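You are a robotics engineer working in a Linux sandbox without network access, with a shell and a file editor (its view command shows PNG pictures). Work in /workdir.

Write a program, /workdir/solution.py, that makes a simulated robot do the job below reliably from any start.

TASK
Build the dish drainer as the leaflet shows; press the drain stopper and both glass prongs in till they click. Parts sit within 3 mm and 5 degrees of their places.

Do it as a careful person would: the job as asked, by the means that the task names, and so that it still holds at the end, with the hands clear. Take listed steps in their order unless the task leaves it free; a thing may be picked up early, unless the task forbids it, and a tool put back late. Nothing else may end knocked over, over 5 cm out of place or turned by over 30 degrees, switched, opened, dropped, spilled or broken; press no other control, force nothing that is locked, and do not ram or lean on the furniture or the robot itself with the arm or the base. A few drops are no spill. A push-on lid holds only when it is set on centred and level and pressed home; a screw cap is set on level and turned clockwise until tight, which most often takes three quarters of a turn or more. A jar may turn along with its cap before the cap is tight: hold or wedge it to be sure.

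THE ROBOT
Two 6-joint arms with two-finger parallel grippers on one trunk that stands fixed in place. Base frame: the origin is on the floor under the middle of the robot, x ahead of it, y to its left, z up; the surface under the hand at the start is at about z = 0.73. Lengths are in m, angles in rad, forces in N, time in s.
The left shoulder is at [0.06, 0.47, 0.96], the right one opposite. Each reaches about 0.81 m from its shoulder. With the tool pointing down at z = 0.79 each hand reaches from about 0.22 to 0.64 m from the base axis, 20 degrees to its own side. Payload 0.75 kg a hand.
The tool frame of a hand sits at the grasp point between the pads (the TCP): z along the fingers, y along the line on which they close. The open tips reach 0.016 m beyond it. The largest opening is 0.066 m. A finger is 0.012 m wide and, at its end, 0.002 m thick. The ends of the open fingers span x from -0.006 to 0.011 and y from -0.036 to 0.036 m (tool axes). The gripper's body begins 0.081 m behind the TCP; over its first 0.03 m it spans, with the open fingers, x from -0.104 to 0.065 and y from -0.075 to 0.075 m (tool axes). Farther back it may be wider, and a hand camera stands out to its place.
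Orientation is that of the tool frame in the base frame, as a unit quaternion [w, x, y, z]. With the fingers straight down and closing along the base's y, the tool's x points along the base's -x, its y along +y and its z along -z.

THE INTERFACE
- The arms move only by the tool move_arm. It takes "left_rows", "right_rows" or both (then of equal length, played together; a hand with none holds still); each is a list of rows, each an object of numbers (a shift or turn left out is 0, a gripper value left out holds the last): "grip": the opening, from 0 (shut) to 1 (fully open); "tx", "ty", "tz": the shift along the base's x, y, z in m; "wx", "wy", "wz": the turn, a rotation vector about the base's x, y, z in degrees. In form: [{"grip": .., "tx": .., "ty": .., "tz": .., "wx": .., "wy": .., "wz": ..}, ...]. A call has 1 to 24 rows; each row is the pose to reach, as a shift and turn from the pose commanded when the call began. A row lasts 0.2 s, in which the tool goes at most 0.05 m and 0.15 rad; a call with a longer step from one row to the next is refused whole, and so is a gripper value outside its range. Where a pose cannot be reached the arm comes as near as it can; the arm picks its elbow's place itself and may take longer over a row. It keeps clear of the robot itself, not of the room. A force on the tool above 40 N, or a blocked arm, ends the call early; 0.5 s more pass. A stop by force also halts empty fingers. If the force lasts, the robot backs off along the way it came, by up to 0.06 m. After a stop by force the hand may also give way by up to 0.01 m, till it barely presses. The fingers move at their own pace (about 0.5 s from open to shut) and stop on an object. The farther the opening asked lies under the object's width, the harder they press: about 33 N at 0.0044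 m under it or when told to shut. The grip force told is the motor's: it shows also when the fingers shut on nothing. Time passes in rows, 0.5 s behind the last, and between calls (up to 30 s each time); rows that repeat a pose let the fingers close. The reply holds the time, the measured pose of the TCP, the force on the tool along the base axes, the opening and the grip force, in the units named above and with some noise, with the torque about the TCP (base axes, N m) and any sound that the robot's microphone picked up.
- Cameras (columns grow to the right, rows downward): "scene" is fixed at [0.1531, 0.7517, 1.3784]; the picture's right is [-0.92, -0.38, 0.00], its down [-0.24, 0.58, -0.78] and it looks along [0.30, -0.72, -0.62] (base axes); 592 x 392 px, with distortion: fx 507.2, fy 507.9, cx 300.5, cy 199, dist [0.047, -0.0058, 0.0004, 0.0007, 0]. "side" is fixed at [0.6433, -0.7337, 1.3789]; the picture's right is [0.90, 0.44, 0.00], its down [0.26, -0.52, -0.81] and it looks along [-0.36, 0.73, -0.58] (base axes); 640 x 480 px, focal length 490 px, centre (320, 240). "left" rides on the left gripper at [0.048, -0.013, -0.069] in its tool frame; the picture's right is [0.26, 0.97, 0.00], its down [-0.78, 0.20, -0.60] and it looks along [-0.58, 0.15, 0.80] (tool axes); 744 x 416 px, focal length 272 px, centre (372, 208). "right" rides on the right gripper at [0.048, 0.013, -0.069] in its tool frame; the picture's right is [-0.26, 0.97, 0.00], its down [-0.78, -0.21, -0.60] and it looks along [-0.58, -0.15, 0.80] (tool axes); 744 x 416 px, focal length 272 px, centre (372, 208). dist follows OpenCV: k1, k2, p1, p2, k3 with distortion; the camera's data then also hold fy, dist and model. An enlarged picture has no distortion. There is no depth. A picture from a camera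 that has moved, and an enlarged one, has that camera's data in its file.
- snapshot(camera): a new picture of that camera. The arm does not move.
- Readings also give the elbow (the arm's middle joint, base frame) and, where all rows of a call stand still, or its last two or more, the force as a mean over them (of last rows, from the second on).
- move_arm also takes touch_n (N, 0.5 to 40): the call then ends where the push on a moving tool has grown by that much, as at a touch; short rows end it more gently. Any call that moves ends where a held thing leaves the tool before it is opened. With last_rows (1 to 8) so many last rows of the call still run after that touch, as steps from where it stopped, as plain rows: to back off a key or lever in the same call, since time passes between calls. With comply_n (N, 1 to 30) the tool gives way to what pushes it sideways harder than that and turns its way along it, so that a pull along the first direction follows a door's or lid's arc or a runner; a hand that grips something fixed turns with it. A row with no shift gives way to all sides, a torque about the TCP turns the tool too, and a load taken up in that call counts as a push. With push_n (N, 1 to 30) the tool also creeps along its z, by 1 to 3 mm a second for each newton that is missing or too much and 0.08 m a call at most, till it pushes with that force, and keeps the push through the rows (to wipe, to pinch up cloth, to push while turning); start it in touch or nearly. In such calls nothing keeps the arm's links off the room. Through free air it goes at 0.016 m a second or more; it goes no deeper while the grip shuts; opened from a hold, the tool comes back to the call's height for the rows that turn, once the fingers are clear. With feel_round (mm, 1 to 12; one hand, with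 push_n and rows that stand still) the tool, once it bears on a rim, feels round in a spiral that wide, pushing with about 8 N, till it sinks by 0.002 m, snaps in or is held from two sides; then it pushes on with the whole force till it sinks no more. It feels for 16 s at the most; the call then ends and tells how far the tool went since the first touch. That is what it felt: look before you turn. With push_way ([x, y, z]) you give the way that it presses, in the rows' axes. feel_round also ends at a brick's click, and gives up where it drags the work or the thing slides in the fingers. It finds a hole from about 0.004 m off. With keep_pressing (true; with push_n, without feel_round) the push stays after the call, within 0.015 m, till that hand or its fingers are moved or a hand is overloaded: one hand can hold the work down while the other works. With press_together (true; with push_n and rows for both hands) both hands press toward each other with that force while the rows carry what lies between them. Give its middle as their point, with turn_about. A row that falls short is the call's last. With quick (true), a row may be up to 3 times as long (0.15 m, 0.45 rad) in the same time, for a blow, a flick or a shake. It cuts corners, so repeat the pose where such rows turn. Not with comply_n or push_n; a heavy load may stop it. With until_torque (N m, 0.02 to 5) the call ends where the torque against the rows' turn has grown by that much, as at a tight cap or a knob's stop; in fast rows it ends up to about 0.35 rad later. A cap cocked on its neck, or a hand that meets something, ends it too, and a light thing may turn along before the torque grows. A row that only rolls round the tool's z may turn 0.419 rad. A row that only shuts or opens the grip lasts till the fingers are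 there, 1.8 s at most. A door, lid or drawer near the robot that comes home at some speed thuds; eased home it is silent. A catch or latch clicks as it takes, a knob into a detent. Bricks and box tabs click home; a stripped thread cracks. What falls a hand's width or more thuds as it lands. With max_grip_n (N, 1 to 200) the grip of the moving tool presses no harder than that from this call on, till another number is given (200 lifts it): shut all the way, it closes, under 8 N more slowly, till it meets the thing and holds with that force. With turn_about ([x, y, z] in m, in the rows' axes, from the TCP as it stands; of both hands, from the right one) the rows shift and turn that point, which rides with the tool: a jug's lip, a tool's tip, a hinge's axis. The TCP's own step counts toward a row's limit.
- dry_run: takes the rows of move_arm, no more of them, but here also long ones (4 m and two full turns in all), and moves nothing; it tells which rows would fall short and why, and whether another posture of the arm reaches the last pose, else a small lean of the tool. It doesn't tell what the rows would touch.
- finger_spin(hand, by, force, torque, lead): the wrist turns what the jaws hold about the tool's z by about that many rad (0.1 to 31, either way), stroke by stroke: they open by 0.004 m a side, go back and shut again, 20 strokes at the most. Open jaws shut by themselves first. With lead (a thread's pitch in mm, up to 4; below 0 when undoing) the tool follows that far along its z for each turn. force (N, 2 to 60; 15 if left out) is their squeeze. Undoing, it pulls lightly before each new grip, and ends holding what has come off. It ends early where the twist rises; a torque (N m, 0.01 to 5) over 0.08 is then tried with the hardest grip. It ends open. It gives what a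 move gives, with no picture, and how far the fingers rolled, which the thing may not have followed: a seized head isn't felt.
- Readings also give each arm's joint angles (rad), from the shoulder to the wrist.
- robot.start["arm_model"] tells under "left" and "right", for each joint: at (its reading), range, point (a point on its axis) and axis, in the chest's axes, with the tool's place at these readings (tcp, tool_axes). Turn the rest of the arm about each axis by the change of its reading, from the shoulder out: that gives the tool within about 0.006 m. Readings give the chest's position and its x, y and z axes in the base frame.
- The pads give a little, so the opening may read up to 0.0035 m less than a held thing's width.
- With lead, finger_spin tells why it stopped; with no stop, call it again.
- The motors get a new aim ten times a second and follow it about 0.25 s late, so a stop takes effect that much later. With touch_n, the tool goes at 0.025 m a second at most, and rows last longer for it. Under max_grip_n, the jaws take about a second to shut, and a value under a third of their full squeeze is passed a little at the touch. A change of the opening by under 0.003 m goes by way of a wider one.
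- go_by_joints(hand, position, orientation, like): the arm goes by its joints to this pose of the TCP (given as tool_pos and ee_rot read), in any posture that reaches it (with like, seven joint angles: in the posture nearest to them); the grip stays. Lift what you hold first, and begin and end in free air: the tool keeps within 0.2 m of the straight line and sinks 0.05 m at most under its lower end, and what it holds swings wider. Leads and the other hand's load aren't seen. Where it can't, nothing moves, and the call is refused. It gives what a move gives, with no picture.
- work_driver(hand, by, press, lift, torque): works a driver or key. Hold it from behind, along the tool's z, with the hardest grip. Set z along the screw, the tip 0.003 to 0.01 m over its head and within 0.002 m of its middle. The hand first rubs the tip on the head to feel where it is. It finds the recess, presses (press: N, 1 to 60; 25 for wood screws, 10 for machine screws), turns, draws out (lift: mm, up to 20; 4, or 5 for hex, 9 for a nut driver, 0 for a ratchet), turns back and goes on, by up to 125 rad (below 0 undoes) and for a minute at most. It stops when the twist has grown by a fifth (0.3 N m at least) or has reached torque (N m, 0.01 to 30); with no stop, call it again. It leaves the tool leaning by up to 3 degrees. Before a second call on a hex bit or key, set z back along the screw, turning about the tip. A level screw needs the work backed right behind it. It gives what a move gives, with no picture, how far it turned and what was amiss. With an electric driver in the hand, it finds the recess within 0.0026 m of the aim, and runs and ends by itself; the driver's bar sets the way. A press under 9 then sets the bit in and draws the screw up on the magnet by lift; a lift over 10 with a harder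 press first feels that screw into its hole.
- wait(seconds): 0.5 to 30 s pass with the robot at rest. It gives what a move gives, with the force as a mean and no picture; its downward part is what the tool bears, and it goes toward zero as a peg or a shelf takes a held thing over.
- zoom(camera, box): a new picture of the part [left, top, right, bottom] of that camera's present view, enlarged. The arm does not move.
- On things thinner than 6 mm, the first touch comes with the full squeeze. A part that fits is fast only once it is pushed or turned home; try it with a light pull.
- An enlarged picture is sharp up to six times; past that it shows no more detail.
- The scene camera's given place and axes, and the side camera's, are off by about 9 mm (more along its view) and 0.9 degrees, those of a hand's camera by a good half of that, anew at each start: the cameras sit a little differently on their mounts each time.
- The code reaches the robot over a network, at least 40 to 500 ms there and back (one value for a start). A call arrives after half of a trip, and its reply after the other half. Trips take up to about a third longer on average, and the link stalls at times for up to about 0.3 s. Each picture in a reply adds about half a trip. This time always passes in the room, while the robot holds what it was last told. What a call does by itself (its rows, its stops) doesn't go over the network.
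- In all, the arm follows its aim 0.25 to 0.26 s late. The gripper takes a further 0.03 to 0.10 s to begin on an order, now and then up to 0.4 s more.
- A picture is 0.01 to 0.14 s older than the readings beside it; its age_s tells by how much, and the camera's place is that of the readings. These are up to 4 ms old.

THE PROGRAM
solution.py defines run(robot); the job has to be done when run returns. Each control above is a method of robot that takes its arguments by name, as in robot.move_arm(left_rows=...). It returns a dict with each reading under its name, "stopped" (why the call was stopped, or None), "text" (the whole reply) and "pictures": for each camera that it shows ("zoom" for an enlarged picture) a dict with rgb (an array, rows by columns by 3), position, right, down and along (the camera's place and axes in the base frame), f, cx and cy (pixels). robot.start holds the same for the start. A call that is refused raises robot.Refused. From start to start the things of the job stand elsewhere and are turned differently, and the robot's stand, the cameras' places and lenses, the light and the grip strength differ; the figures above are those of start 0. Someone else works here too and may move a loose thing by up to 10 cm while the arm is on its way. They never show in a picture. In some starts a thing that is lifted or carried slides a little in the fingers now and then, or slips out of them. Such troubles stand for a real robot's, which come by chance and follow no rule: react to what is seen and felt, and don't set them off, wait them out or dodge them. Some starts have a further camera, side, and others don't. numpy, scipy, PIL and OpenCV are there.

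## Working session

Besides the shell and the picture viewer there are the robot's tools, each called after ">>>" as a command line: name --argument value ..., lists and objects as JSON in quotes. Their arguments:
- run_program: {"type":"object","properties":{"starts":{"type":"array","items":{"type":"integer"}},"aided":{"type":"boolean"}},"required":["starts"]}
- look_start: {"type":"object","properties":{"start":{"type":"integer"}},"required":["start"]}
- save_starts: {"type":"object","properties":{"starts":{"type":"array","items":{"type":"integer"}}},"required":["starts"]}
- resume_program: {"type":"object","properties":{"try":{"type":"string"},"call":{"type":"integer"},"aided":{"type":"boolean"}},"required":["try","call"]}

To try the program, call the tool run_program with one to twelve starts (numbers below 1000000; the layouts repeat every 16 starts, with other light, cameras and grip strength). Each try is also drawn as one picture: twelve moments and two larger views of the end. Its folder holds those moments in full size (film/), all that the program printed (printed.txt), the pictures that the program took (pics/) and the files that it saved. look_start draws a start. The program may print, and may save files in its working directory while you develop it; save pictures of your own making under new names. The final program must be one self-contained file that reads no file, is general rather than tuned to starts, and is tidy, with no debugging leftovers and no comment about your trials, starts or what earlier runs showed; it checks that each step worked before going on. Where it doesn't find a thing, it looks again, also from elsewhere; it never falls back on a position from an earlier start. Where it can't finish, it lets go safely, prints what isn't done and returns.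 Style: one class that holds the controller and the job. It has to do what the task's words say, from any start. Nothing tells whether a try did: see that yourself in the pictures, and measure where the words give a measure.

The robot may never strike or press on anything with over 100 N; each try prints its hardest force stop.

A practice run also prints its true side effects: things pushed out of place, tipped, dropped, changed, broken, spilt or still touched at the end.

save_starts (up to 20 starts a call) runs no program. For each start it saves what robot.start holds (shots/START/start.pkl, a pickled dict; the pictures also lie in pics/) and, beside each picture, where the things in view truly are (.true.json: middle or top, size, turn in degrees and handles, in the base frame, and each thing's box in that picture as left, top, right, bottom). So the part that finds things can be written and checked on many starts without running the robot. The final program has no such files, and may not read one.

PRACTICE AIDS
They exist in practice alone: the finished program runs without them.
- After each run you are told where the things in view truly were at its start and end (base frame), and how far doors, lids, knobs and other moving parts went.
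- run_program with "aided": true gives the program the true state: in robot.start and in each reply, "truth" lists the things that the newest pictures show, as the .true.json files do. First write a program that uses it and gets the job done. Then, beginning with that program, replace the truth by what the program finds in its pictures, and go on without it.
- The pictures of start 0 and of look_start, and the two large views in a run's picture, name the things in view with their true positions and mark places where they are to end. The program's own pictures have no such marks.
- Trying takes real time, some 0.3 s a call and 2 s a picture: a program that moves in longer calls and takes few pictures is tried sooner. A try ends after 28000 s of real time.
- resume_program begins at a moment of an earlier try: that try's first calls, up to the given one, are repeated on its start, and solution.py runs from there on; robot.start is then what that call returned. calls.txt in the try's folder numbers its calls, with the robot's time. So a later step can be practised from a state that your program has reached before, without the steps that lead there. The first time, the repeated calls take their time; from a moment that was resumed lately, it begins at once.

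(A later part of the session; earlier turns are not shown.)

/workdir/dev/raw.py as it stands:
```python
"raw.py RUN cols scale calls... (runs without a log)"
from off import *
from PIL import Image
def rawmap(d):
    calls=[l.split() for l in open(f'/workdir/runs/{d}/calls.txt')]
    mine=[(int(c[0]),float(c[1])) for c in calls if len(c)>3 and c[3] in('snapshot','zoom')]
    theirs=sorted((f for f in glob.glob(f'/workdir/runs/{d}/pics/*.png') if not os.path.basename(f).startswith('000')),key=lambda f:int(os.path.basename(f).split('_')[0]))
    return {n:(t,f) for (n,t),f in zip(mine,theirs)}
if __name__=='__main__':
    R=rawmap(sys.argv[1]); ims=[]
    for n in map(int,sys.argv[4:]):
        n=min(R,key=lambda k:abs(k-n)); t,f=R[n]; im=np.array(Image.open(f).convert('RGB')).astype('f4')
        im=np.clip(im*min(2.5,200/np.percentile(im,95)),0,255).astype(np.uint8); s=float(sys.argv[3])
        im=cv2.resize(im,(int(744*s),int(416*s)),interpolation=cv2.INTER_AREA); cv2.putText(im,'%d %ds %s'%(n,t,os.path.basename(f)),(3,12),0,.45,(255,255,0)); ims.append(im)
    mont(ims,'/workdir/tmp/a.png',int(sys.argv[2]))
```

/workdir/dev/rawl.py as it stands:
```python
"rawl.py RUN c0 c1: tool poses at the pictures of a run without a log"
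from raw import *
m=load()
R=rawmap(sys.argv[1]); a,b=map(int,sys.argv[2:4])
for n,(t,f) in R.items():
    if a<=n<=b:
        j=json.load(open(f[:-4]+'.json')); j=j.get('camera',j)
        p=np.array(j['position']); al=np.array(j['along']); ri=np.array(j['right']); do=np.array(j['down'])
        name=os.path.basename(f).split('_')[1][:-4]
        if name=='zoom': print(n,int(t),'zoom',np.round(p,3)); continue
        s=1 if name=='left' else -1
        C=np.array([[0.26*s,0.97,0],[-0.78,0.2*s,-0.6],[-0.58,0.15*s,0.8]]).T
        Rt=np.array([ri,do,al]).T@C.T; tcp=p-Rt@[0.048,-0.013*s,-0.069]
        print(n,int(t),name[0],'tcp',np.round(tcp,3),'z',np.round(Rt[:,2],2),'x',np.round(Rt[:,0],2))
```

View /workdir/runs/036_start0/film.png

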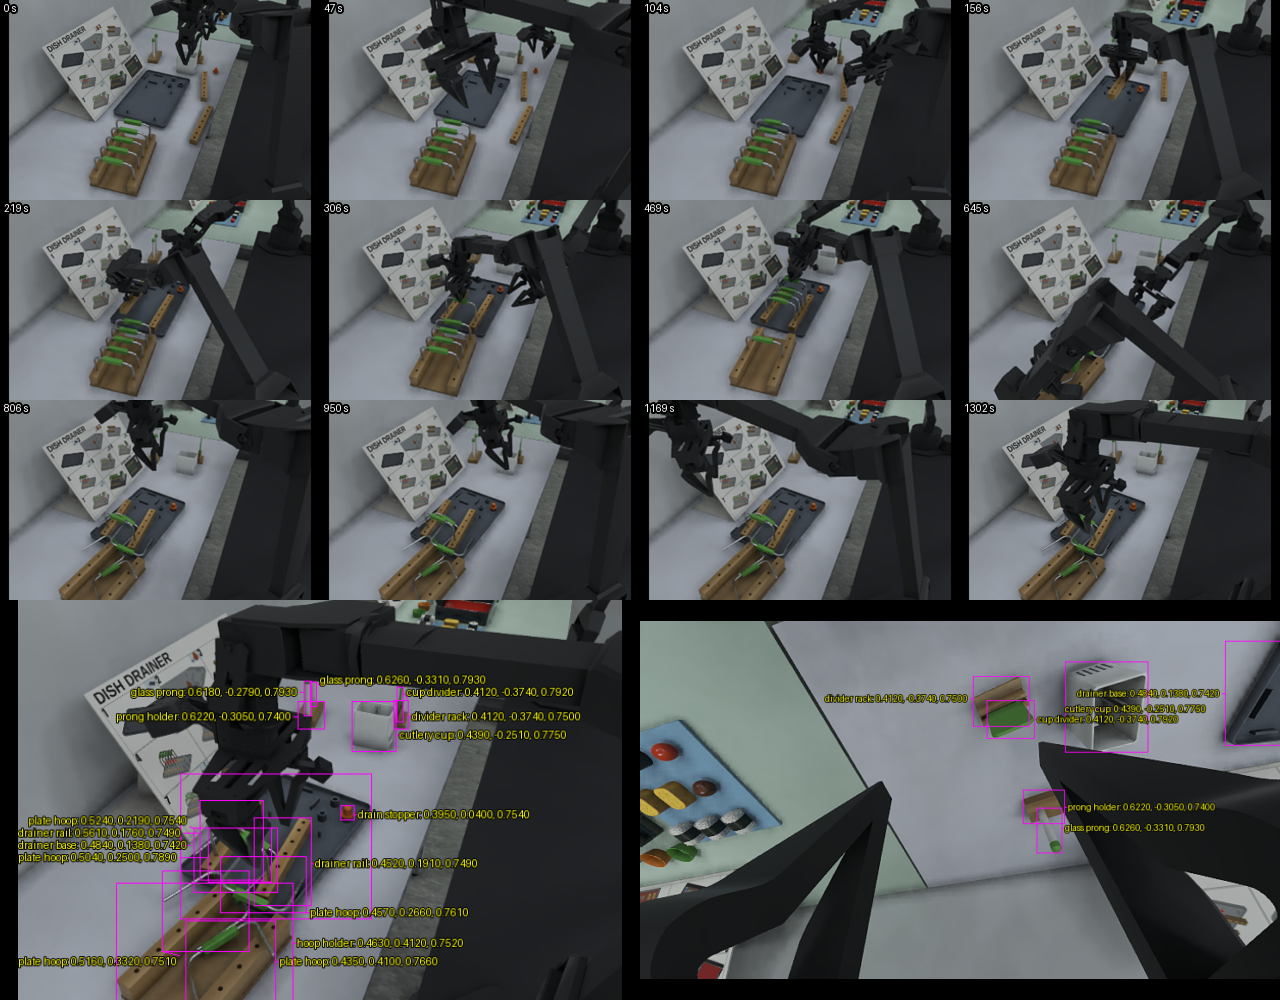

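```bash
cd /workdir; awk '$1>=357 && $1<=430' runs/036_start0/log.txt | cut -c1-190; cd dev; python3 rawl.py 036_start0 357 402 | cut -c1-100
```

```text
357 518s TESTDROP hoop [0.465 0.089 0.920] on base [-51 -16 191]
358 519s   grip 0.0189 0.0189
359 520s   grip 0.0000 0.0
359 520s FAILED test drop
360 524s   watch left True cam-target [-130 19 312]
362 530s   watch left True cam-target [47 44 326]
364 533s   watch right True cam-target [-216 -148 204]
365 533s find hoop True [0.452 0.009 0.755] 169 table err [0.1 0.6 1.2] tilt 90.6/90
368 552s   watch left True cam-target [43 25 239]
370 557s   watch left True cam-target [-53 82 232]
372 561s   watch right True cam-target [-51 -303 128]
373 561s find hoop True [0.452 0.009 0.753] 164 table err [-0.1 0.3 -0.0] tilt 89.5/90
373 561s PICK hoop L90/3 real 951
375 572s   confirm hoop True [-0.6 0.2 0.5][-0.3 0.1 -0.0] hof:0.72/145
377 574s   confirm hoop True [0.2 -0.2 0.3][0.4 0.0 0.2] hof:0.61/163 hof:0.61/163
378 576s     steer [-2.0 -0.2 -0.4][-0.6 -0.3 -0.4] push None F [6 -5 6]
380 578s     steer [-0.2 0.3 0.2][0.2 0.2 -0.3] push None F [-20 16 5]
382 581s   grip 0.0000 0.0162
386 590s   held  hof:0.39/122 hof:0.35/125 hof:0.37/121 inhand [0.0 0.0 0.0][0.0 0.0 0.0] err [1.7 102.9 11.5] tilt 88.3/88
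386 590s PASS hoop R55/19
391 605s   held  hof:0.36/168 hof:0.33/166 hof:0.35/148 inhand [0.0 0.0 0.0][0.0 0.0 0.0] err [-0.7 105.2 4.8] tilt 30.3/31
391 605s FAILED the hoop is not seen in the hand
392 605s   held  hof:0.35/139 hof:0.46/151 inhand [-12.6 -3.3 -33.2][3.1 6.3 -6.5] err [-7.5 102.4 6.7] tilt 35.0/25
392 605s PLACE hoop left [0 0 8]
398 631s   watch right True cam-target [-166 -209 87]
400 631s   confirm hoop holder False [0.0 0.0 0.0][0.0 0.0 0.0] hoh:0.15/348 hoh:0.15/347
404 643s   grip 0.0300 0.0302
408 658s   watch left True cam-target [-130 27 318]
410 662s   watch left True cam-target [-22 -135 299]
412 665s   watch right True cam-target [-247 -179 131]
413 665s find hoop holder True [0.466 0.414 0.729] 80 table 
414 669s   watch left True cam-target [-132 -11 321]
416 675s   watch left True cam-target [-13 138 302]
418 677s   watch right True cam-target [-194 -237 115]
419 677s find hoop True [0.464 0.218 0.752] 37 table err [4.5 104.0 0.4] tilt 80.4/80
420 685s   watch left True cam-target [-81 13 193]
422 690s   watch left True cam-target [36 -98 220]
424 692s   watch right True cam-target [-209 -156 113]
425 692s find hoop True [0.462 0.217 0.753] -144 table err [3.0 103.4 1.0] tilt 80.6/80
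425 692s SLIDE R [-50 -58] at [158.0 -57.0 26.0]
427 702s   confirm base False [0.0 0.0 0.0][0.0 0.0 0.0] bah:0.02/285 rah:0.08/165 rah:0.11/16 sth:0.00/220 sth:0.00/220 rah:0.11/16 rah:0.08/165 bah:0.02/285
429 705s   grip 0.0655 0.0655
430 707s FAILED the base is not where it was
361 524 l tcp [0.39  0.105 1.017] z [-0.08 -0.   -1.  ] x [-0.83  0.56  0.06]
363 529 l tcp [0.48  0.131 1.021] z [ 0.16 -0.01 -0.99] x [ 0.99 -0.07  0.16]
365 533 r tcp [ 0.323 -0.01   0.95 ] z [ 0.37  0.3  -0.88] x [-0.61 -0.65 -0.47]
369 552 l tcp [0.494 0.096 0.912] z [-0.2  -0.54 -0.82] x [-0.24 -0.79  0.58]
371 557 l tcp [0.431 0.096 0.911] z [-0.12 -0.01 -0.99] x [-0.19  0.99  0.01]
373 561 r tcp [ 0.424 -0.16   0.87 ] z [-0.04  0.71 -0.7 ] x [-0.02 -0.7  -0.72]
375 571 l tcp [0.475 0.101 0.85 ] z [-0.03 -0.   -1.  ] x [-0.96  0.3   0.03]
377 574 l tcp [0.476 0.102 0.799] z [-0.04 -0.05 -1.  ] x [-0.97  0.27  0.02]
386 590 l tcp [0.491 0.209 0.818] z [-0.09 -0.02 -1.  ] x [-0.99  0.19  0.08]
391 605 l tcp [0.375 0.012 1.019] z [ 0.81 -0.21 -0.54] x [ 0.2   0.98 -0.09]
392 606 l tcp [0.375 0.012 1.019] z [ 0.81 -0.21 -0.54] x [ 0.2   0.98 -0.09]
399 631 r tcp [0.335 0.183 0.849] z [ 0.35  0.58 -0.73] x [-0.37 -0.64 -0.69]
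400 631 l tcp [0.454 0.323 1.14 ] z [-0.21 -0.97  0.14] x [ 0.98 -0.19  0.14]
```

```bash
cd /workdir/dev; python3 raw.py 036_start0 2 0.9 369 371 375 386 391 400
```

```text
(no output)
```

View /workdir/tmp/a.png

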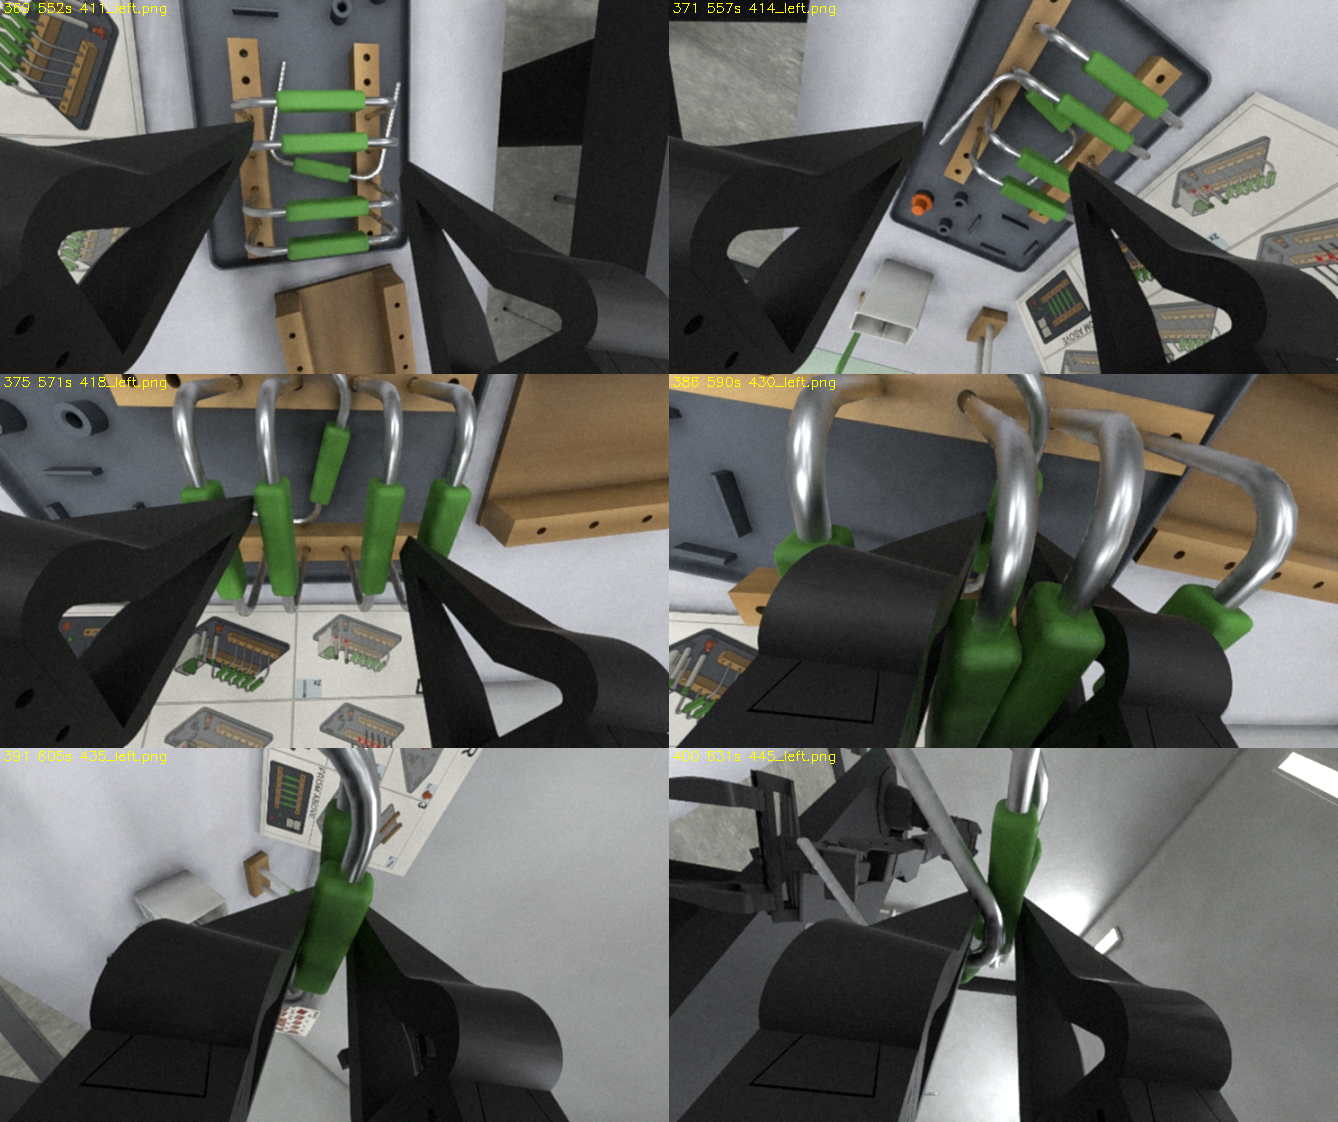

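```bash
cd /workdir; awk '$1>=393 && $1<=418' runs/036_start12/log.txt | grep -v watch | cut -c1-190; awk '$1>=372 && $1<=396' runs/036_start3/log.txt | grep -v watch | cut -c1-190; awk '$1>=511 && $1<=528' runs/036_start9/log.txt | grep -v watch | cut -c1-190; cd dev; python3 raw.py 036_start12 2 0.8 401 403; cp ../tmp/a.png ../tmp/a1.png; python3 raw.py 036_start3 2 0.8 380 382;  cp ../tmp/a.png ../tmp/a2.png; python3 raw.py 036_start9 2 0.8 513 519; python3 -c "
import cv2,numpy as np
cv2.imwrite('../tmp/b.png',np.vstack([cv2.imread('../tmp/'+f) for f in ('a1.png','a2.png','a.png')]))"
```

```text
393 629s   grip 0.0000 0.0
393 629s FAILED test drop
399 639s find hoop True [0.558 0.223 0.784] -62 table err [4.7 -0.6 1.0] tilt 112.8/113
405 653s find hoop True [0.558 0.222 0.783] 121 table err [5.3 -1.2 0.5] tilt 112.6/113
405 653s FAILED the hoop cannot be got at
411 670s find hoop True [0.557 0.223 0.785] -59 table err [4.5 -0.5 1.6] tilt 113.8/113
417 683s find hoop True [0.558 0.223 0.783] -59 table err [5.1 -0.9 0.5] tilt 112.5/113
417 683s FAILED the hoop cannot be got at
372 520s   !! stopped in row 11 (left hand): the held thing left the tool; the commanded pose is now the measured one None []
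372 520s FAILED the hoop slipped out of the fingers
378 530s find hoop True [0.533 0.231 0.748] -148 table err [-0.5 0.2 0.8] tilt 94.0/94
384 542s find hoop True [0.534 0.232 0.748] 29 table err [0.3 1.0 1.3] tilt 93.4/94
384 542s FAILED the hoop cannot be got at
390 559s find hoop True [0.532 0.231 0.746] 22 table err [-1.5 0.1 -0.8] tilt 93.8/94
395 569s find hoop True [0.534 0.232 0.749] 33 table err [0.1 0.9 1.1] tilt 94.2/94
395 569s FAILED the hoop cannot be got at
511 828s   grip 0.0000 0.0
511 828s FAILED test drop
517 837s find cup True [0.596 -0.188 0.731] -1 table 
517 837s PICK cup R20/0 real 1259
519 843s   confirm cup False [0.0 0.0 0.0][0.0 0.0 0.0] cuh:0.16/258 cuh:0.16/258
521 846s   grip 0.0660 0.0658
522 848s FAILED the cup is not where it was
528 861s find cup False cuh:0.28/143 cuh:0.19/135 cuf:0.31/114 cuh:0.24/147 cuh:0.39/144 cuf:0.21/114 cuh:0.52/137 cuf:0.20/130 cuh:0.31/125 cuh:0.25/169 cuh:0.22/125 cuf:0.16/103
```

View /workdir/tmp/b.png

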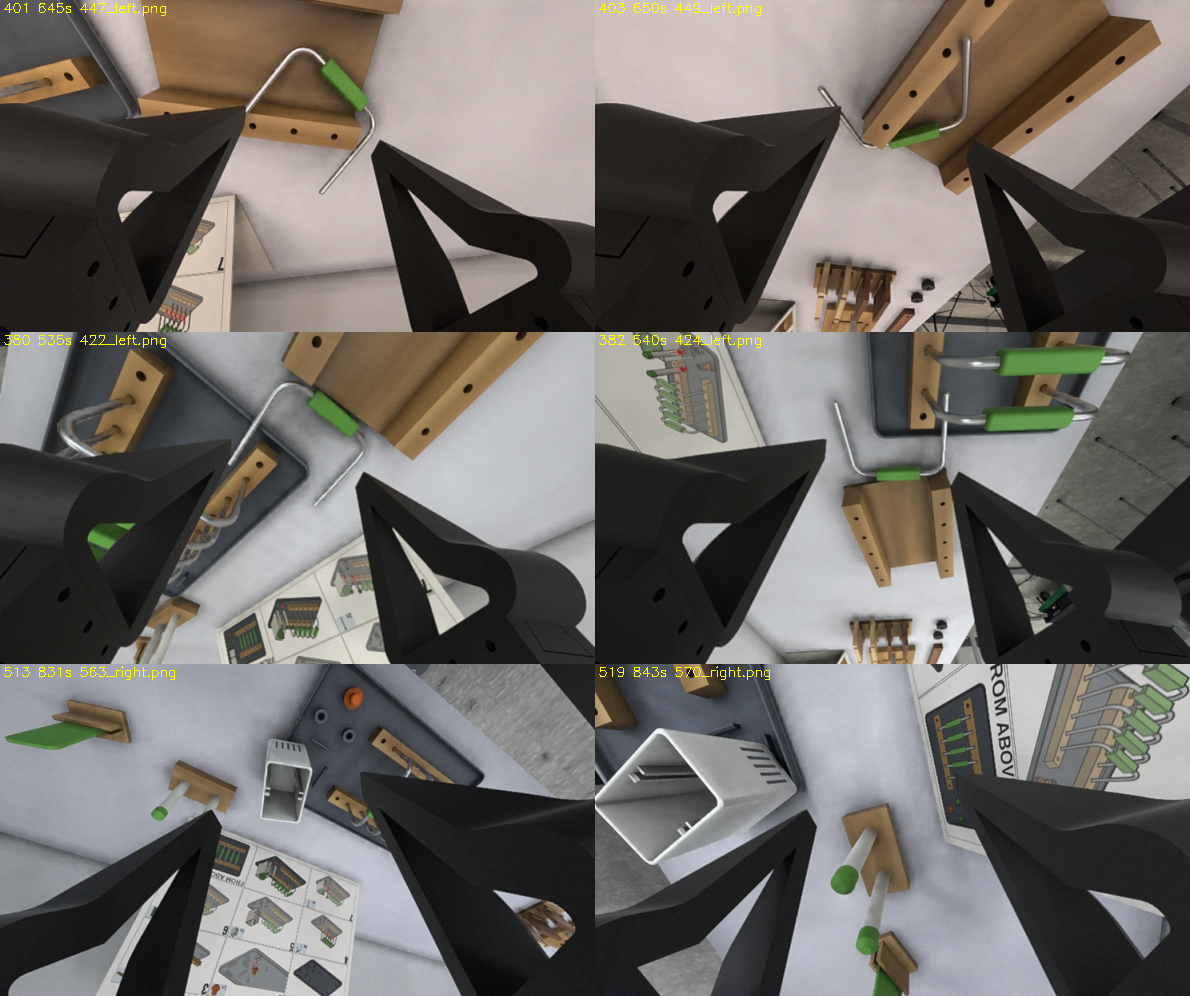

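```bash
cd /workdir; cat src/c_est.py
```

```text
class DrainerBuilder:
    """The controller of both arms and the job."""

    # Standard deviations: joint zeros and sag; what they leave unexplained at a posture; camera mount.
    JOINT_SD = np.r_[np.array([0.9, 0.8, 1, 2.2, 2, 2.5]) * DEG, 0.03, 0.05, 0.15, 0.15]
    DRIFT_SD = np.r_[[1.2 * MM] * 3, [0.3 * DEG] * 3]
    MOUNT_SD = np.r_[3.5 * MM, 3.5 * MM, 7 * MM, [0.4 * DEG] * 3]
    # A seat that costs more than EASY calls for a slide of the base; beyond HOPELESS, a hold is of no use.
    EASY = 1.3
    HOPELESS = 9
    # So many steps may pass without another part going in; a stop by force uses up so many more of them.
    PATIENCE = 24
    BUMP = 4
    # A seat is granted so many slides and fillings.
    SLIDES = 2
    FILLS = 3
    REVIEWS = 9
    RIM_OPENING = 0.016

    def __init__(self, robot):
        self.robot = robot
        self.random = np.random.default_rng(0)
        self.meshes = all_meshes()
        self.x, self.P = np.zeros(0), np.zeros((0, 0))
        self.view_slots = [self.new_slot(np.zeros(6)) for _ in range(16)]
        self.table = Record(kind='table', parent=None, rel=flat(z=TABLE), slot=self.new_slot([0, 0, 2 * MM, 0, 0, 0]))
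        self.things = []
        self.fixtures = [TABLE_BOX, TRUNK_BOX]
        self.base = self.new_thing('base')
        for kind in ('hoop holder', 'prong holder', 'divider rack', 'rail', 'rail', 'stopper', 'cup'):
            self.new_thing(kind)
        self.first_place = None
        self.seats = seats_on(self.base, STEPS)
        self.holds = {kind: all_holds(kind, self.meshes[kind]) for kind in HOLDS}
        self.heard = ''
        self.reviews, self.finished = 0, False
        self.arms = [self.new_arm('left', 1), self.new_arm('right', -1)]
        self.take_readings(robot.start)
        for arm in self.arms:
            arm.command = arm.q.copy()
            arm.camera = Record(kind='camera', parent=arm, slot=self.new_slot(self.MOUNT_SD),
                                rel=inverse(arm.read) @ camera_pose(robot.start['pictures'][arm.name]))

    # ------------------------------------------------------------ what is where

    def new_slot(self, sd):
        """Adds unknowns to the filter."""
        slot = slice(len(self.x), len(self.x) + len(sd))
        self.x, self.P = np.pad(self.x, (0, len(sd))), np.pad(self.P, (0, len(sd)))
        self.loosen(slot, sd)
        return slot

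    def loosen(self, slot, sd, keep=1.0, about=None):
        """Keeps a share of what the filter knows in a slot and adds new uncertainty, given in the axes about."""
        spread = np.diag(sd) if about is None else adjoint(about) * sd
        self.x[slot] *= keep
        self.P[slot] *= keep
        self.P[:, slot] *= keep
        self.P[slot, slot] += spread @ spread.T

    def new_arm(self, name, side):
        shoulder = np.add(self.robot.start['arm_model'][name]['point'][1], self.robot.start['chest position'])
        return Record(kind='arm', name=name, side=side, shoulder=shoulder, q=None, lead=np.zeros(6),
                      held=None, tool=None, failed=[],
                      joint_slot=self.new_slot(self.JOINT_SD), drift_slot=self.new_slot(self.DRIFT_SD))

    def new_thing(self, kind, home=None):
        thing = Record(kind=kind, mesh=self.meshes[kind], parent=None, rel=np.eye(4), slot=self.new_slot(np.zeros(6)),
                       stocked=bool(home), home=home, seat=None, lost_at=None, handled=False, tries=0)
        self.things.append(thing)
        for place in seats_on(thing, STOCK.get(kind, [])):
            along = 3 * MM if place.kind == 'divider' else MM
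            self.put(self.new_thing(place.kind, place), thing, place.rel, [along, MM, 0.5 * MM] + [DEG] * 3)
        return thing

    def other(self, arm):
        return self.arms[arm is self.arms[0]]

    def free_arms(self):
        return [arm for arm in self.arms if not arm.held]

    def is_held(self, thing):
        return any(arm.held is thing for arm in self.arms)

    def take_readings(self, reply):
        for arm in self.arms:
            w, *xyz = reply[arm.name + '_ee_rot']
            arm.read = frame(reply[arm.name + '_tool_pos'], Rotation.from_quat([*xyz, w]).as_matrix())
            arm.opening = reply[arm.name + '_grip_width']
            q = joints_for(arm.shoulder, arm.read)
            if arm.q is not None:
                keep = np.exp(-norm((q - arm.q) * [1, 1, 1, 0.5, 0.5, 0.3]) / 1.5)
                self.loosen(arm.drift_slot, self.DRIFT_SD * np.sqrt(1 - keep ** 2), keep)
            arm.q = q
        self.heard += str(reply.get('heard', ''))

    def tool_chain(self, arm, q):
        """The true tool pose at the joint readings q, and how it moves with the filter's unknowns."""
        T, axes, places = forward(arm.shoulder, q)
        weight_at = (T[:3, 3] + places[3]) / 2
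        torque = (axes * np.cross(weight_at - places, [0, 0, -1])).sum(1)
        bending = np.c_[np.eye(6), np.diag(torque)[:, 1:5]]
        G = np.zeros((6, len(self.x)))
        G[:, arm.joint_slot] = np.c_[np.cross(places, axes), axes].T @ bending
        T = forward(arm.shoulder, q + bending @ self.x[arm.joint_slot])[0]
        return self.link(T, G, arm.drift_slot)

    def link(self, T, G, slot):
        T = T @ frame(self.x[slot][:3], rot(self.x[slot][3:]))
        G[:, slot] = adjoint(T)
        return T, G

    def chain(self, body, view=None):
        """Pose of a thing or a tool (as it was in a view), and how it moves with the filter's unknowns."""
        if body is None:
            return np.eye(4), np.zeros((6, len(self.x)))
        if body.kind == 'arm':
            T, G = self.tool_chain(body, view.q[body.name] if view else body.q)
            return self.link(T, G, view.slot) if view and body is view.arm else (T, G)
        T, G = self.chain(body.parent, view)
        return self.link(T @ body.rel, G, body.slot) if body.slot else (T @ body.rel, G)

    def pose(self, body, view=None):
        return self.chain(body, view)[0]

    def put(self, thing, parent, rel, sd):
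        """Gives a thing a new place, forgetting the old one."""
        thing.parent, thing.rel = parent, rel
        self.loosen(thing.slot, sd, keep=0)

    def hand_over(self, thing, parent, sd):
        """Lets a thing ride on another body from now on, staying where it is."""
        (T, G), (Tp, Gp) = self.chain(thing), self.chain(parent)
        A = np.eye(len(self.x))
        A[thing.slot] = adjoint(inverse(T)) @ (G - Gp)
        self.P = A @ self.P @ A.T
        self.x[thing.slot] = 0
        thing.parent, thing.rel = parent, inverse(Tp) @ T
        self.loosen(thing.slot, sd)

    def slide_sd(self, T, shift, turn):
        """Uncertainty, in its own axes, of a thing that can slide and spin on a level surface."""
        up = np.abs(T[2, :3])
        return np.r_[0.05 * MM + shift * np.sqrt(np.maximum(1 - up ** 2, 0)), 0.02 * DEG + turn * up]

    def family(self, thing):
        return [thing] + [t for child in self.things if child.parent is thing for t in self.family(child)]

    def root(self, thing):
        return self.root(thing.parent) if any(thing.parent is t for t in self.things) else thing

    def located(self):
        roots = [t for t in self.things if t.parent and t.parent.kind in ('table', 'arm')]
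        return [t for root in roots for t in self.family(root)]

    # ------------------------------------------------------------ seeing

    def new_view(self, arm, picture, blur=1.0):
        slot = self.view_slots.pop(0)
        self.view_slots.append(slot)
        self.loosen(slot, blur * np.r_[[0.15 * MM] * 3, [0.05 * DEG] * 3], keep=0)
        q = {a.name: a.q for a in self.arms}
        q[arm.name] = joints_for(arm.shoulder, camera_pose(picture) @ inverse(arm.camera.rel))
        fingers = Record(kind='fingers', mesh=finger_mesh(arm.opening), parent=arm, rel=np.eye(4), slot=None)
        return Record(arm=arm, slot=slot, q=q, camera=arm.camera, fingers=fingers,
                      image=picture['rgb'].astype('f4'), size=np.array(picture['rgb'].shape[1::-1]), f=picture['f'],
                      centre=np.array([picture['cx'], picture['cy']]) - 0.5, layers=None)

    def snapshot(self, arm, blur=1.0):
        return self.new_view(arm, self.robot.snapshot(camera=arm.name)['pictures'][arm.name], blur)

    def close_up(self, arm, points):
        """An enlarged picture that takes in the given points."""
        lens = self.robot.start['pictures'][arm.name]
        X = carry(inverse(self.pose(arm.camera)), points)
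        uv = project(Record(f=lens['f'], centre=np.array([lens['cx'], lens['cy']])), X)
        size = np.array(lens['rgb'].shape[1::-1])
        half = size * np.clip(((np.ptp(uv, axis=0) + 16) / size).max(), 0.2, 1) / 2
        if half[0] > 0.42 * size[0]:
            return self.snapshot(arm)
        middle = np.clip((uv.min(0) + uv.max(0)) / 2, half, size - half)
        box = [int(v) for v in np.r_[middle - half, middle + half]]
        return self.new_view(arm, self.robot.zoom(camera=arm.name, box=box)['pictures']['zoom'])

    def scene(self, view):
        """All models with their poses in a view's camera axes, and the way up in those axes."""
        W = inverse(self.pose(view.camera, view))
        scene = [(t.mesh, W @ self.pose(t, view)) for t in self.located() + [view.fingers]]
        far = self.other(view.arm)
        if far.held:
            scene.append((finger_mesh(far.opening), W @ self.pose(far)))
        return scene, W[:3, 2]

    def fit(self, view, thing):
        """Fits a thing's edges in a view and, if enough of them are there, tells the filter.

        Returns the share of the edge points that were found, and their number.
        """
        prior, support, count, shrink = self.x.copy(), 0.0, 0, 1.0
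        for _ in range(4):
            (C, Gc), (T, G) = self.chain(view.camera, view), self.chain(thing, view)
            H = adjoint(inverse(T)) @ (G - Gc)
            S = H @ self.P @ H.T + 1e-12 * np.eye(6)
            points = contour(view, thing.mesh, inverse(C) @ T, *self.scene(view))
            if points is None:
                self.x = prior
                return 0.0, count
            J, mean, stiffness = points.J, H @ (prior - self.x), np.linalg.inv(S)
            spread = np.minimum(np.sqrt(((J @ S) * J).sum(1)), 30) * shrink
            noise = np.hypot(0.6, 0.12 * MM * view.f / points.depth)
            offsets, merit = edges_across(view, points, 4 + 3 * np.percentile(spread, 80))
            step = np.zeros(6)
            if shrink == 1 and spread.mean() > 1.5:
                step = self.best_guess(J, S, offsets, merit, np.hypot(0.3 * spread, 1))
            for scale in (0.6, 0.45, 0.3, 0.2, 0.15, 0.1, 0.07):
                width = np.hypot(scale * spread, 1.2 * noise)
                found, trust = match(offsets, merit, J @ step, width)
                weight = trust / width ** 2 * min(0.3, 50 / len(J))
                information = (J.T * weight) @ J
                step = np.linalg.solve(information + stiffness, J.T @ (weight * found) + stiffness @ mean)
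            gain = self.P @ H.T @ stiffness
            self.x = prior + gain @ (step - mean)
            support, count = np.average(trust, weights=np.where(points.either, 0.3, 1)), len(J)
            if spread.mean() < 2.5 and np.abs(J @ step).mean() < 1.5:
                break
            shrink *= 0.3
        if support < 0.45:
            self.x = prior
        else:
            self.P = self.P - gain @ (S - np.linalg.inv(information + stiffness)) @ gain.T
            self.P = (self.P + self.P.T) / 2
        return support, count

    def best_guess(self, J, S, offsets, merit, width):
        """Of many likely small motions of a model, the one that lays most of its contour on edges."""
        few = slice(None, None, max(1, len(J) // 70))
        root = np.linalg.cholesky(S)
        draws = np.vstack([np.zeros(6), 1.2 * self.random.normal(size=(max(700, int(400 * width.mean())), 6))])
        for _ in range(3):
            miss = (offsets[few] - (draws @ (J[few] @ root).T)[:, :, None]) / width[few, None]
            score = (merit[few] / (1 + 0.5 * miss ** 2)).max(2).mean(1) - 0.002 * (draws ** 2).sum(1)
            best = draws[np.argsort(-score)[:8]]
            draws = np.vstack([best, np.repeat(best, 30, 0) + 0.3 * self.random.normal(size=(240, 6))])
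        return root @ best[0]

    def fit_all(self, views, things):
        """Fits things in views; returns the share of all their edge points that were found."""
        for thing in things:
            # A hoop may tip in its holes at any time.
            if thing.kind == 'hoop' and thing is not self.root(thing):
                self.loosen(slice(thing.slot.start + 4, thing.slot.start + 5), [2 * DEG], keep=0)
        results = np.reshape([self.fit(view, thing) for thing in things for view in views], (-1, 2))
        return results.prod(1).sum() / max(results[:, 1].sum(), 25)

    def calibrate(self, view):
        """Finds how a camera sits on its hand from the outline of the open fingers."""
        # A haze over the picture hides the faint edges within that outline.
        hazy, slot, outcomes = Record(**dict(vars(view), image=view.image + 150)), view.camera.slot, []
        for guess in product((-4, 4), (-4, 4), (-14, -5, 5, 14)):
            self.loosen(slot, self.MOUNT_SD, keep=0)
            self.x[slot][:3] = np.multiply(guess, MM)
            outcomes.append((self.fit(hazy, view.fingers)[0], self.x.copy(), self.P.copy()))
        _, self.x, self.P = max(outcomes, key=lambda outcome: outcome[0])

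    def covered(self, view, things, margin):
        """The pixels on some things or within a margin of them."""
        W, mask = inverse(self.pose(view.camera, view)), np.zeros(view.image.shape[:2], np.uint8)
        for thing in things:
            corners = carry(W @ self.pose(thing, view), thing.mesh.V)[thing.mesh.F]
            for triangle in project(view, corners[corners[..., 2].max(1) > 0]):
                cv2.fillConvexPoly(mask, np.clip(triangle, -5000, 5000).astype(np.int32), 1)
        return cv2.dilate(mask, np.ones((2 * margin + 1,) * 2)) > 0

    def layers_of(self, view):
        if view.layers is None:
            view.layers = colour_layers(view, self.covered(view, [view.fingers], 4))
        return view.layers

    def layers_at(self, views, height):
        """The views' colour layers laid on a level plane."""
        total = 0
        for view in views:
            X = carry(inverse(self.pose(view.camera, view)), np.dstack([GRID, np.full(GRID.shape[:2], TABLE + height)]))
            total = total + cv2.remap(self.layers_of(view), project(view, X).astype('f4'), None, cv2.INTER_LINEAR)
        return total[..., :-1] / np.maximum(total[..., -1:], 0.7)

    def open_cells(self, near):
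        """The cells to search: those near a point, if one is given, but for the ones under the leaflet."""
        cells = np.ones(GRID.shape[:2], bool) if near is None else norm(GRID - near[:2]) < 0.16
        if self.first_place is not None:
            cells &= np.abs(GRID - self.first_place[:2, 3] - [0.35, 0]).max(2) > 0.21
        return cells

    def candidates(self, thing, views, near):
        """Poses on the table, best first, at which the colours suit a standing thing."""
        self.put(thing, self.table, np.eye(4), np.zeros(6))
        patches = {}
        for member in self.family(thing):
            corners = carry(inverse(self.pose(self.table)) @ self.pose(member), member.mesh.V)[member.mesh.F]
            for index, paints in enumerate(LAYERS):
                if set(paints) & set(member.mesh.paint):
                    patches.setdefault(index, []).extend(corners[np.isin(member.mesh.paint, paints)])
        thing.parent = None
        yaws = np.arange(0, 360, 5 if thing.mesh.half.max() > 0.06 else 12) * DEG
        scores = np.ones((len(yaws),) + GRID.shape[:2], 'f4')
        for index, patch in patches.items():
            patch = np.array(patch)
            layer = self.layers_at(views, patch[..., 2].max() - 5 * MM)[..., index].copy()
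            area = np.cross(patch[:, 1] - patch[:, 0], patch[:, 2] - patch[:, 0])[:, 2]
            patch = patch[area > 0.02 * area.max()]
            for k, yaw in enumerate(yaws):
                scores[k] *= 0.1 + np.maximum(footprint_score(layer, carry(flat(yaw=yaw), patch)[..., :2]), 0)
        best = scores.max(0) ** (1 / len(patches)) - 0.1
        best[~self.open_cells(near) | (GRID[..., 0] < NEAREST_EDGE + thing.mesh.half[:2].min())] = 0
        for T, half in [self.box(known) for known in self.located() if known.parent is self.table]:
            best[box_distance(np.dstack([GRID, np.full(best.shape, T[2, 3])]), (T, half)) < 8 * MM] = 0
        found = []
        while len(found) < 4 and best.max() > max(0.08, 0.5 * found[0][0] if found else 0):
            cell = np.unravel_index(best.argmax(), best.shape)
            found.append((best[cell], flat(*GRID[cell], 0, yaws[scores[(slice(None), *cell)].argmax()])))
            best[norm(GRID - GRID[cell]) < 0.7 * thing.mesh.half.max() + 0.01] = 0
        return found

    def trial(self, thing, views, parent, rel, sd, score=0.0):
        """How well a guess at a thing's place suits the views, and what the filter would know with it."""
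        before = self.x.copy(), self.P.copy()
        self.put(thing, parent, rel, sd)
        support = self.fit_all(self.clearest(views, thing), self.family(thing))
        outcome = Record(support=support, merit=support + score, parent=parent, rel=rel, x=self.x, P=self.P)
        thing.parent, (self.x, self.P) = None, before
        return outcome

    def standing_trials(self, thing, views, near):
        guesses = self.candidates(thing, views, near)
        if thing is self.base:
            guesses = [(score, rel @ flat(yaw=turn)) for score, rel in guesses for turn in (0, np.pi)]
        # Until the base is found, the arms' errors leave the guesses much in doubt.
        shift = 5 * MM if self.base.parent else 0.015
        sd = self.slide_sd(np.eye(4), shift, min(shift / thing.mesh.half.max(), 8 * DEG))
        return [self.trial(thing, views, self.table, rel, sd, score) for score, rel in guesses]

    def clues(self, view, paint):
        """A view's edge layers and the layer of a paint, saying nothing where known things of that paint are."""
        layers = self.layers_of(view)
        clues = np.dstack([edge_layers(view), cv2.dilate(layers[..., LAYERS.index([paint])], np.ones((3, 3)))])
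        blind = self.covered(view, [t for t in self.located() if paint in t.mesh.paint], 2) | (layers[..., -1] == 0)
        blind[[0, -1]] = blind[:, [0, -1]] = True
        clues[blind] = [0] * 8 + [0.3]
        return clues

    def climb(self, poses, score):
        """Improves the best of many poses by random steps; returns a few unlike ones with their scores."""
        poses = poses[np.argsort(-score(poses))]
        for count in np.geomspace(60, 6, 24).astype(int):
            shape = (count, 24, 6)
            steps = self.random.standard_t(2, shape) * (self.random.random(shape) < 0.35) * np.sqrt(count / 60)
            steps[:, 0] = 0
            brood = np.array([[T @ frame(step[:3] * 4 * MM, rot(step[3:] * 14 * DEG)) for step in row]
                              for T, row in zip(poses, steps)])
            scores = score(brood.reshape(-1, 4, 4)).reshape(count, -1)
            poses, scores = brood[np.arange(count), scores.argmax(1)], scores.max(1)
            alike = cdist(*[(poses[:, :3, 2:] * [0.04, 1]).reshape(count, -1)] * 2) < 0.012
            order = np.argsort((alike & (scores > scores[:, None])).sum(1) * 3 / count - scores)
            poses, scores = poses[order], scores[order]
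        return poses, scores

    def fallen_trials(self, part, views, near):
        """Trials of a part that may lie any way up, beginning with random poses on spots of its colour."""
        self.fit_all(views, self.located())
        paint = TELLTALE[part.kind]
        outline = outline_of(part.mesh, paint)
        sights = [(view, self.clues(view, paint), inverse(self.pose(view.camera, view))) for view in views]
        cells = GRID[self.open_cells(near)]
        spots = np.vstack([np.c_[cells, np.full(len(cells), TABLE + z)] for z in np.arange(0.003, 0.15, 0.006)])
        colour = sum(clues[(*pixel_of(view, carry(W, spots)), 8)] - 0.3 for view, clues, W in sights)
        if colour.max(initial=0) < 0.5:
            return []

        def score(poses):
            sunk = np.maximum(TABLE - 4 * MM - carry(poses, outline.points[::4])[..., 2].min(1), 0)
            # A rail looks the same upside down.
            inverted = (part.kind == 'rail') & (poses[:, 2, 2] < -0.1)
            return sum(likeness(view, clues, outline, W @ poses) for view, clues, W in sights) - 30 * sunk - inverted

        spots = self.random.choice(spots[colour > 0.7 * colour.max()], 4000)
        turns = Rotation.from_quat(self.random.normal(size=(len(spots), 4))).as_matrix()
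        poses, scores = self.climb(np.array([frame(*guess) for guess in zip(spots, turns)]), score)
        sd = [2 * MM] * 3 + [min(2 * MM / part.mesh.half.max(), 6 * DEG)] * 3
        return [self.trial(part, views, self.table, inverse(self.pose(self.table)) @ T @ frame(-outline.middle), sd,
                           0.5 * score / len(views)) for T, score in zip(poses, scores)]

    def seated_trials(self, part, views, near):
        """Trials of a part in its holder and in the free seats near a point."""
        seats = [part.home] if part.stocked else []
        if near is not None and self.base.parent:
            seats += [seat for seat in self.waiting()
                      if seat.kind == part.kind and norm(self.seat_pose(seat)[:2, 3] - near[:2]) < 0.05]
        return [self.trial(part, views, seat.parent, seat.rel, k * np.r_[2 * MM, MM, MM, [2 * DEG] * 3], -0.02 * k)
                for seat in seats for k in (1, 3)]

    def find(self, thing, views, near=None):
        """Searches views for a thing, near a point or all over the table. One that was handled may have fallen over."""
        last_seen = thing.rel
        rounds = [self.seated_trials(thing, views, near)]
        if not thing.stocked:
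            rounds.append(self.standing_trials(thing, views, near))
        if thing.handled and thing.kind in TELLTALE:
            rounds.append(self.fallen_trials(thing, views, near))
        best, thing.rel = None, last_seen
        for trials in rounds:
            better = [trial for trial in trials if trial.support > (best.support + 0.04 if best else 0.45)]
            best = max(better, key=lambda trial: trial.merit, default=best)
        if best:
            thing.parent, thing.rel, self.x, self.P = best.parent, best.rel, best.x, best.P
            thing.lost_at = None
        if self.base.parent and self.first_place is None:
            self.note_surroundings()
        return bool(best)

    def note_surroundings(self):
        """Marks the space behind the base, where the leaflet leans, as one to keep out of."""
        self.first_place = frame(self.pose(self.base)[:3, 3])
        leaflet = self.first_place @ frame((0.13, 0, 0), rot((0, 30 * DEG, 0))) @ frame((0.05, 0, 0.155))
        self.fixtures = [TABLE_BOX, TRUNK_BOX, (leaflet, np.array([0.05, 0.22, 0.155]))]

    def clearest(self, views, thing):
        """The views that show most of a thing, two of each hand at the most."""
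        shown = []
        for view in views:
            M = inverse(self.pose(view.camera, view)) @ self.pose(thing, view)
            points = contour(view, thing.mesh, M, *self.scene(view))
            if points is not None:
                shown.append((len(points.uv), view))
        shown.sort(key=lambda s: -s[0])
        best = []
        for count, view in shown:
            if count > 0.4 * shown[0][0] and sum(v.arm is view.arm for v in best) < 2:
                best.append(view)
        return best

    def box(self, thing):
        return self.pose(thing) @ frame(thing.mesh.middle), thing.mesh.half
```

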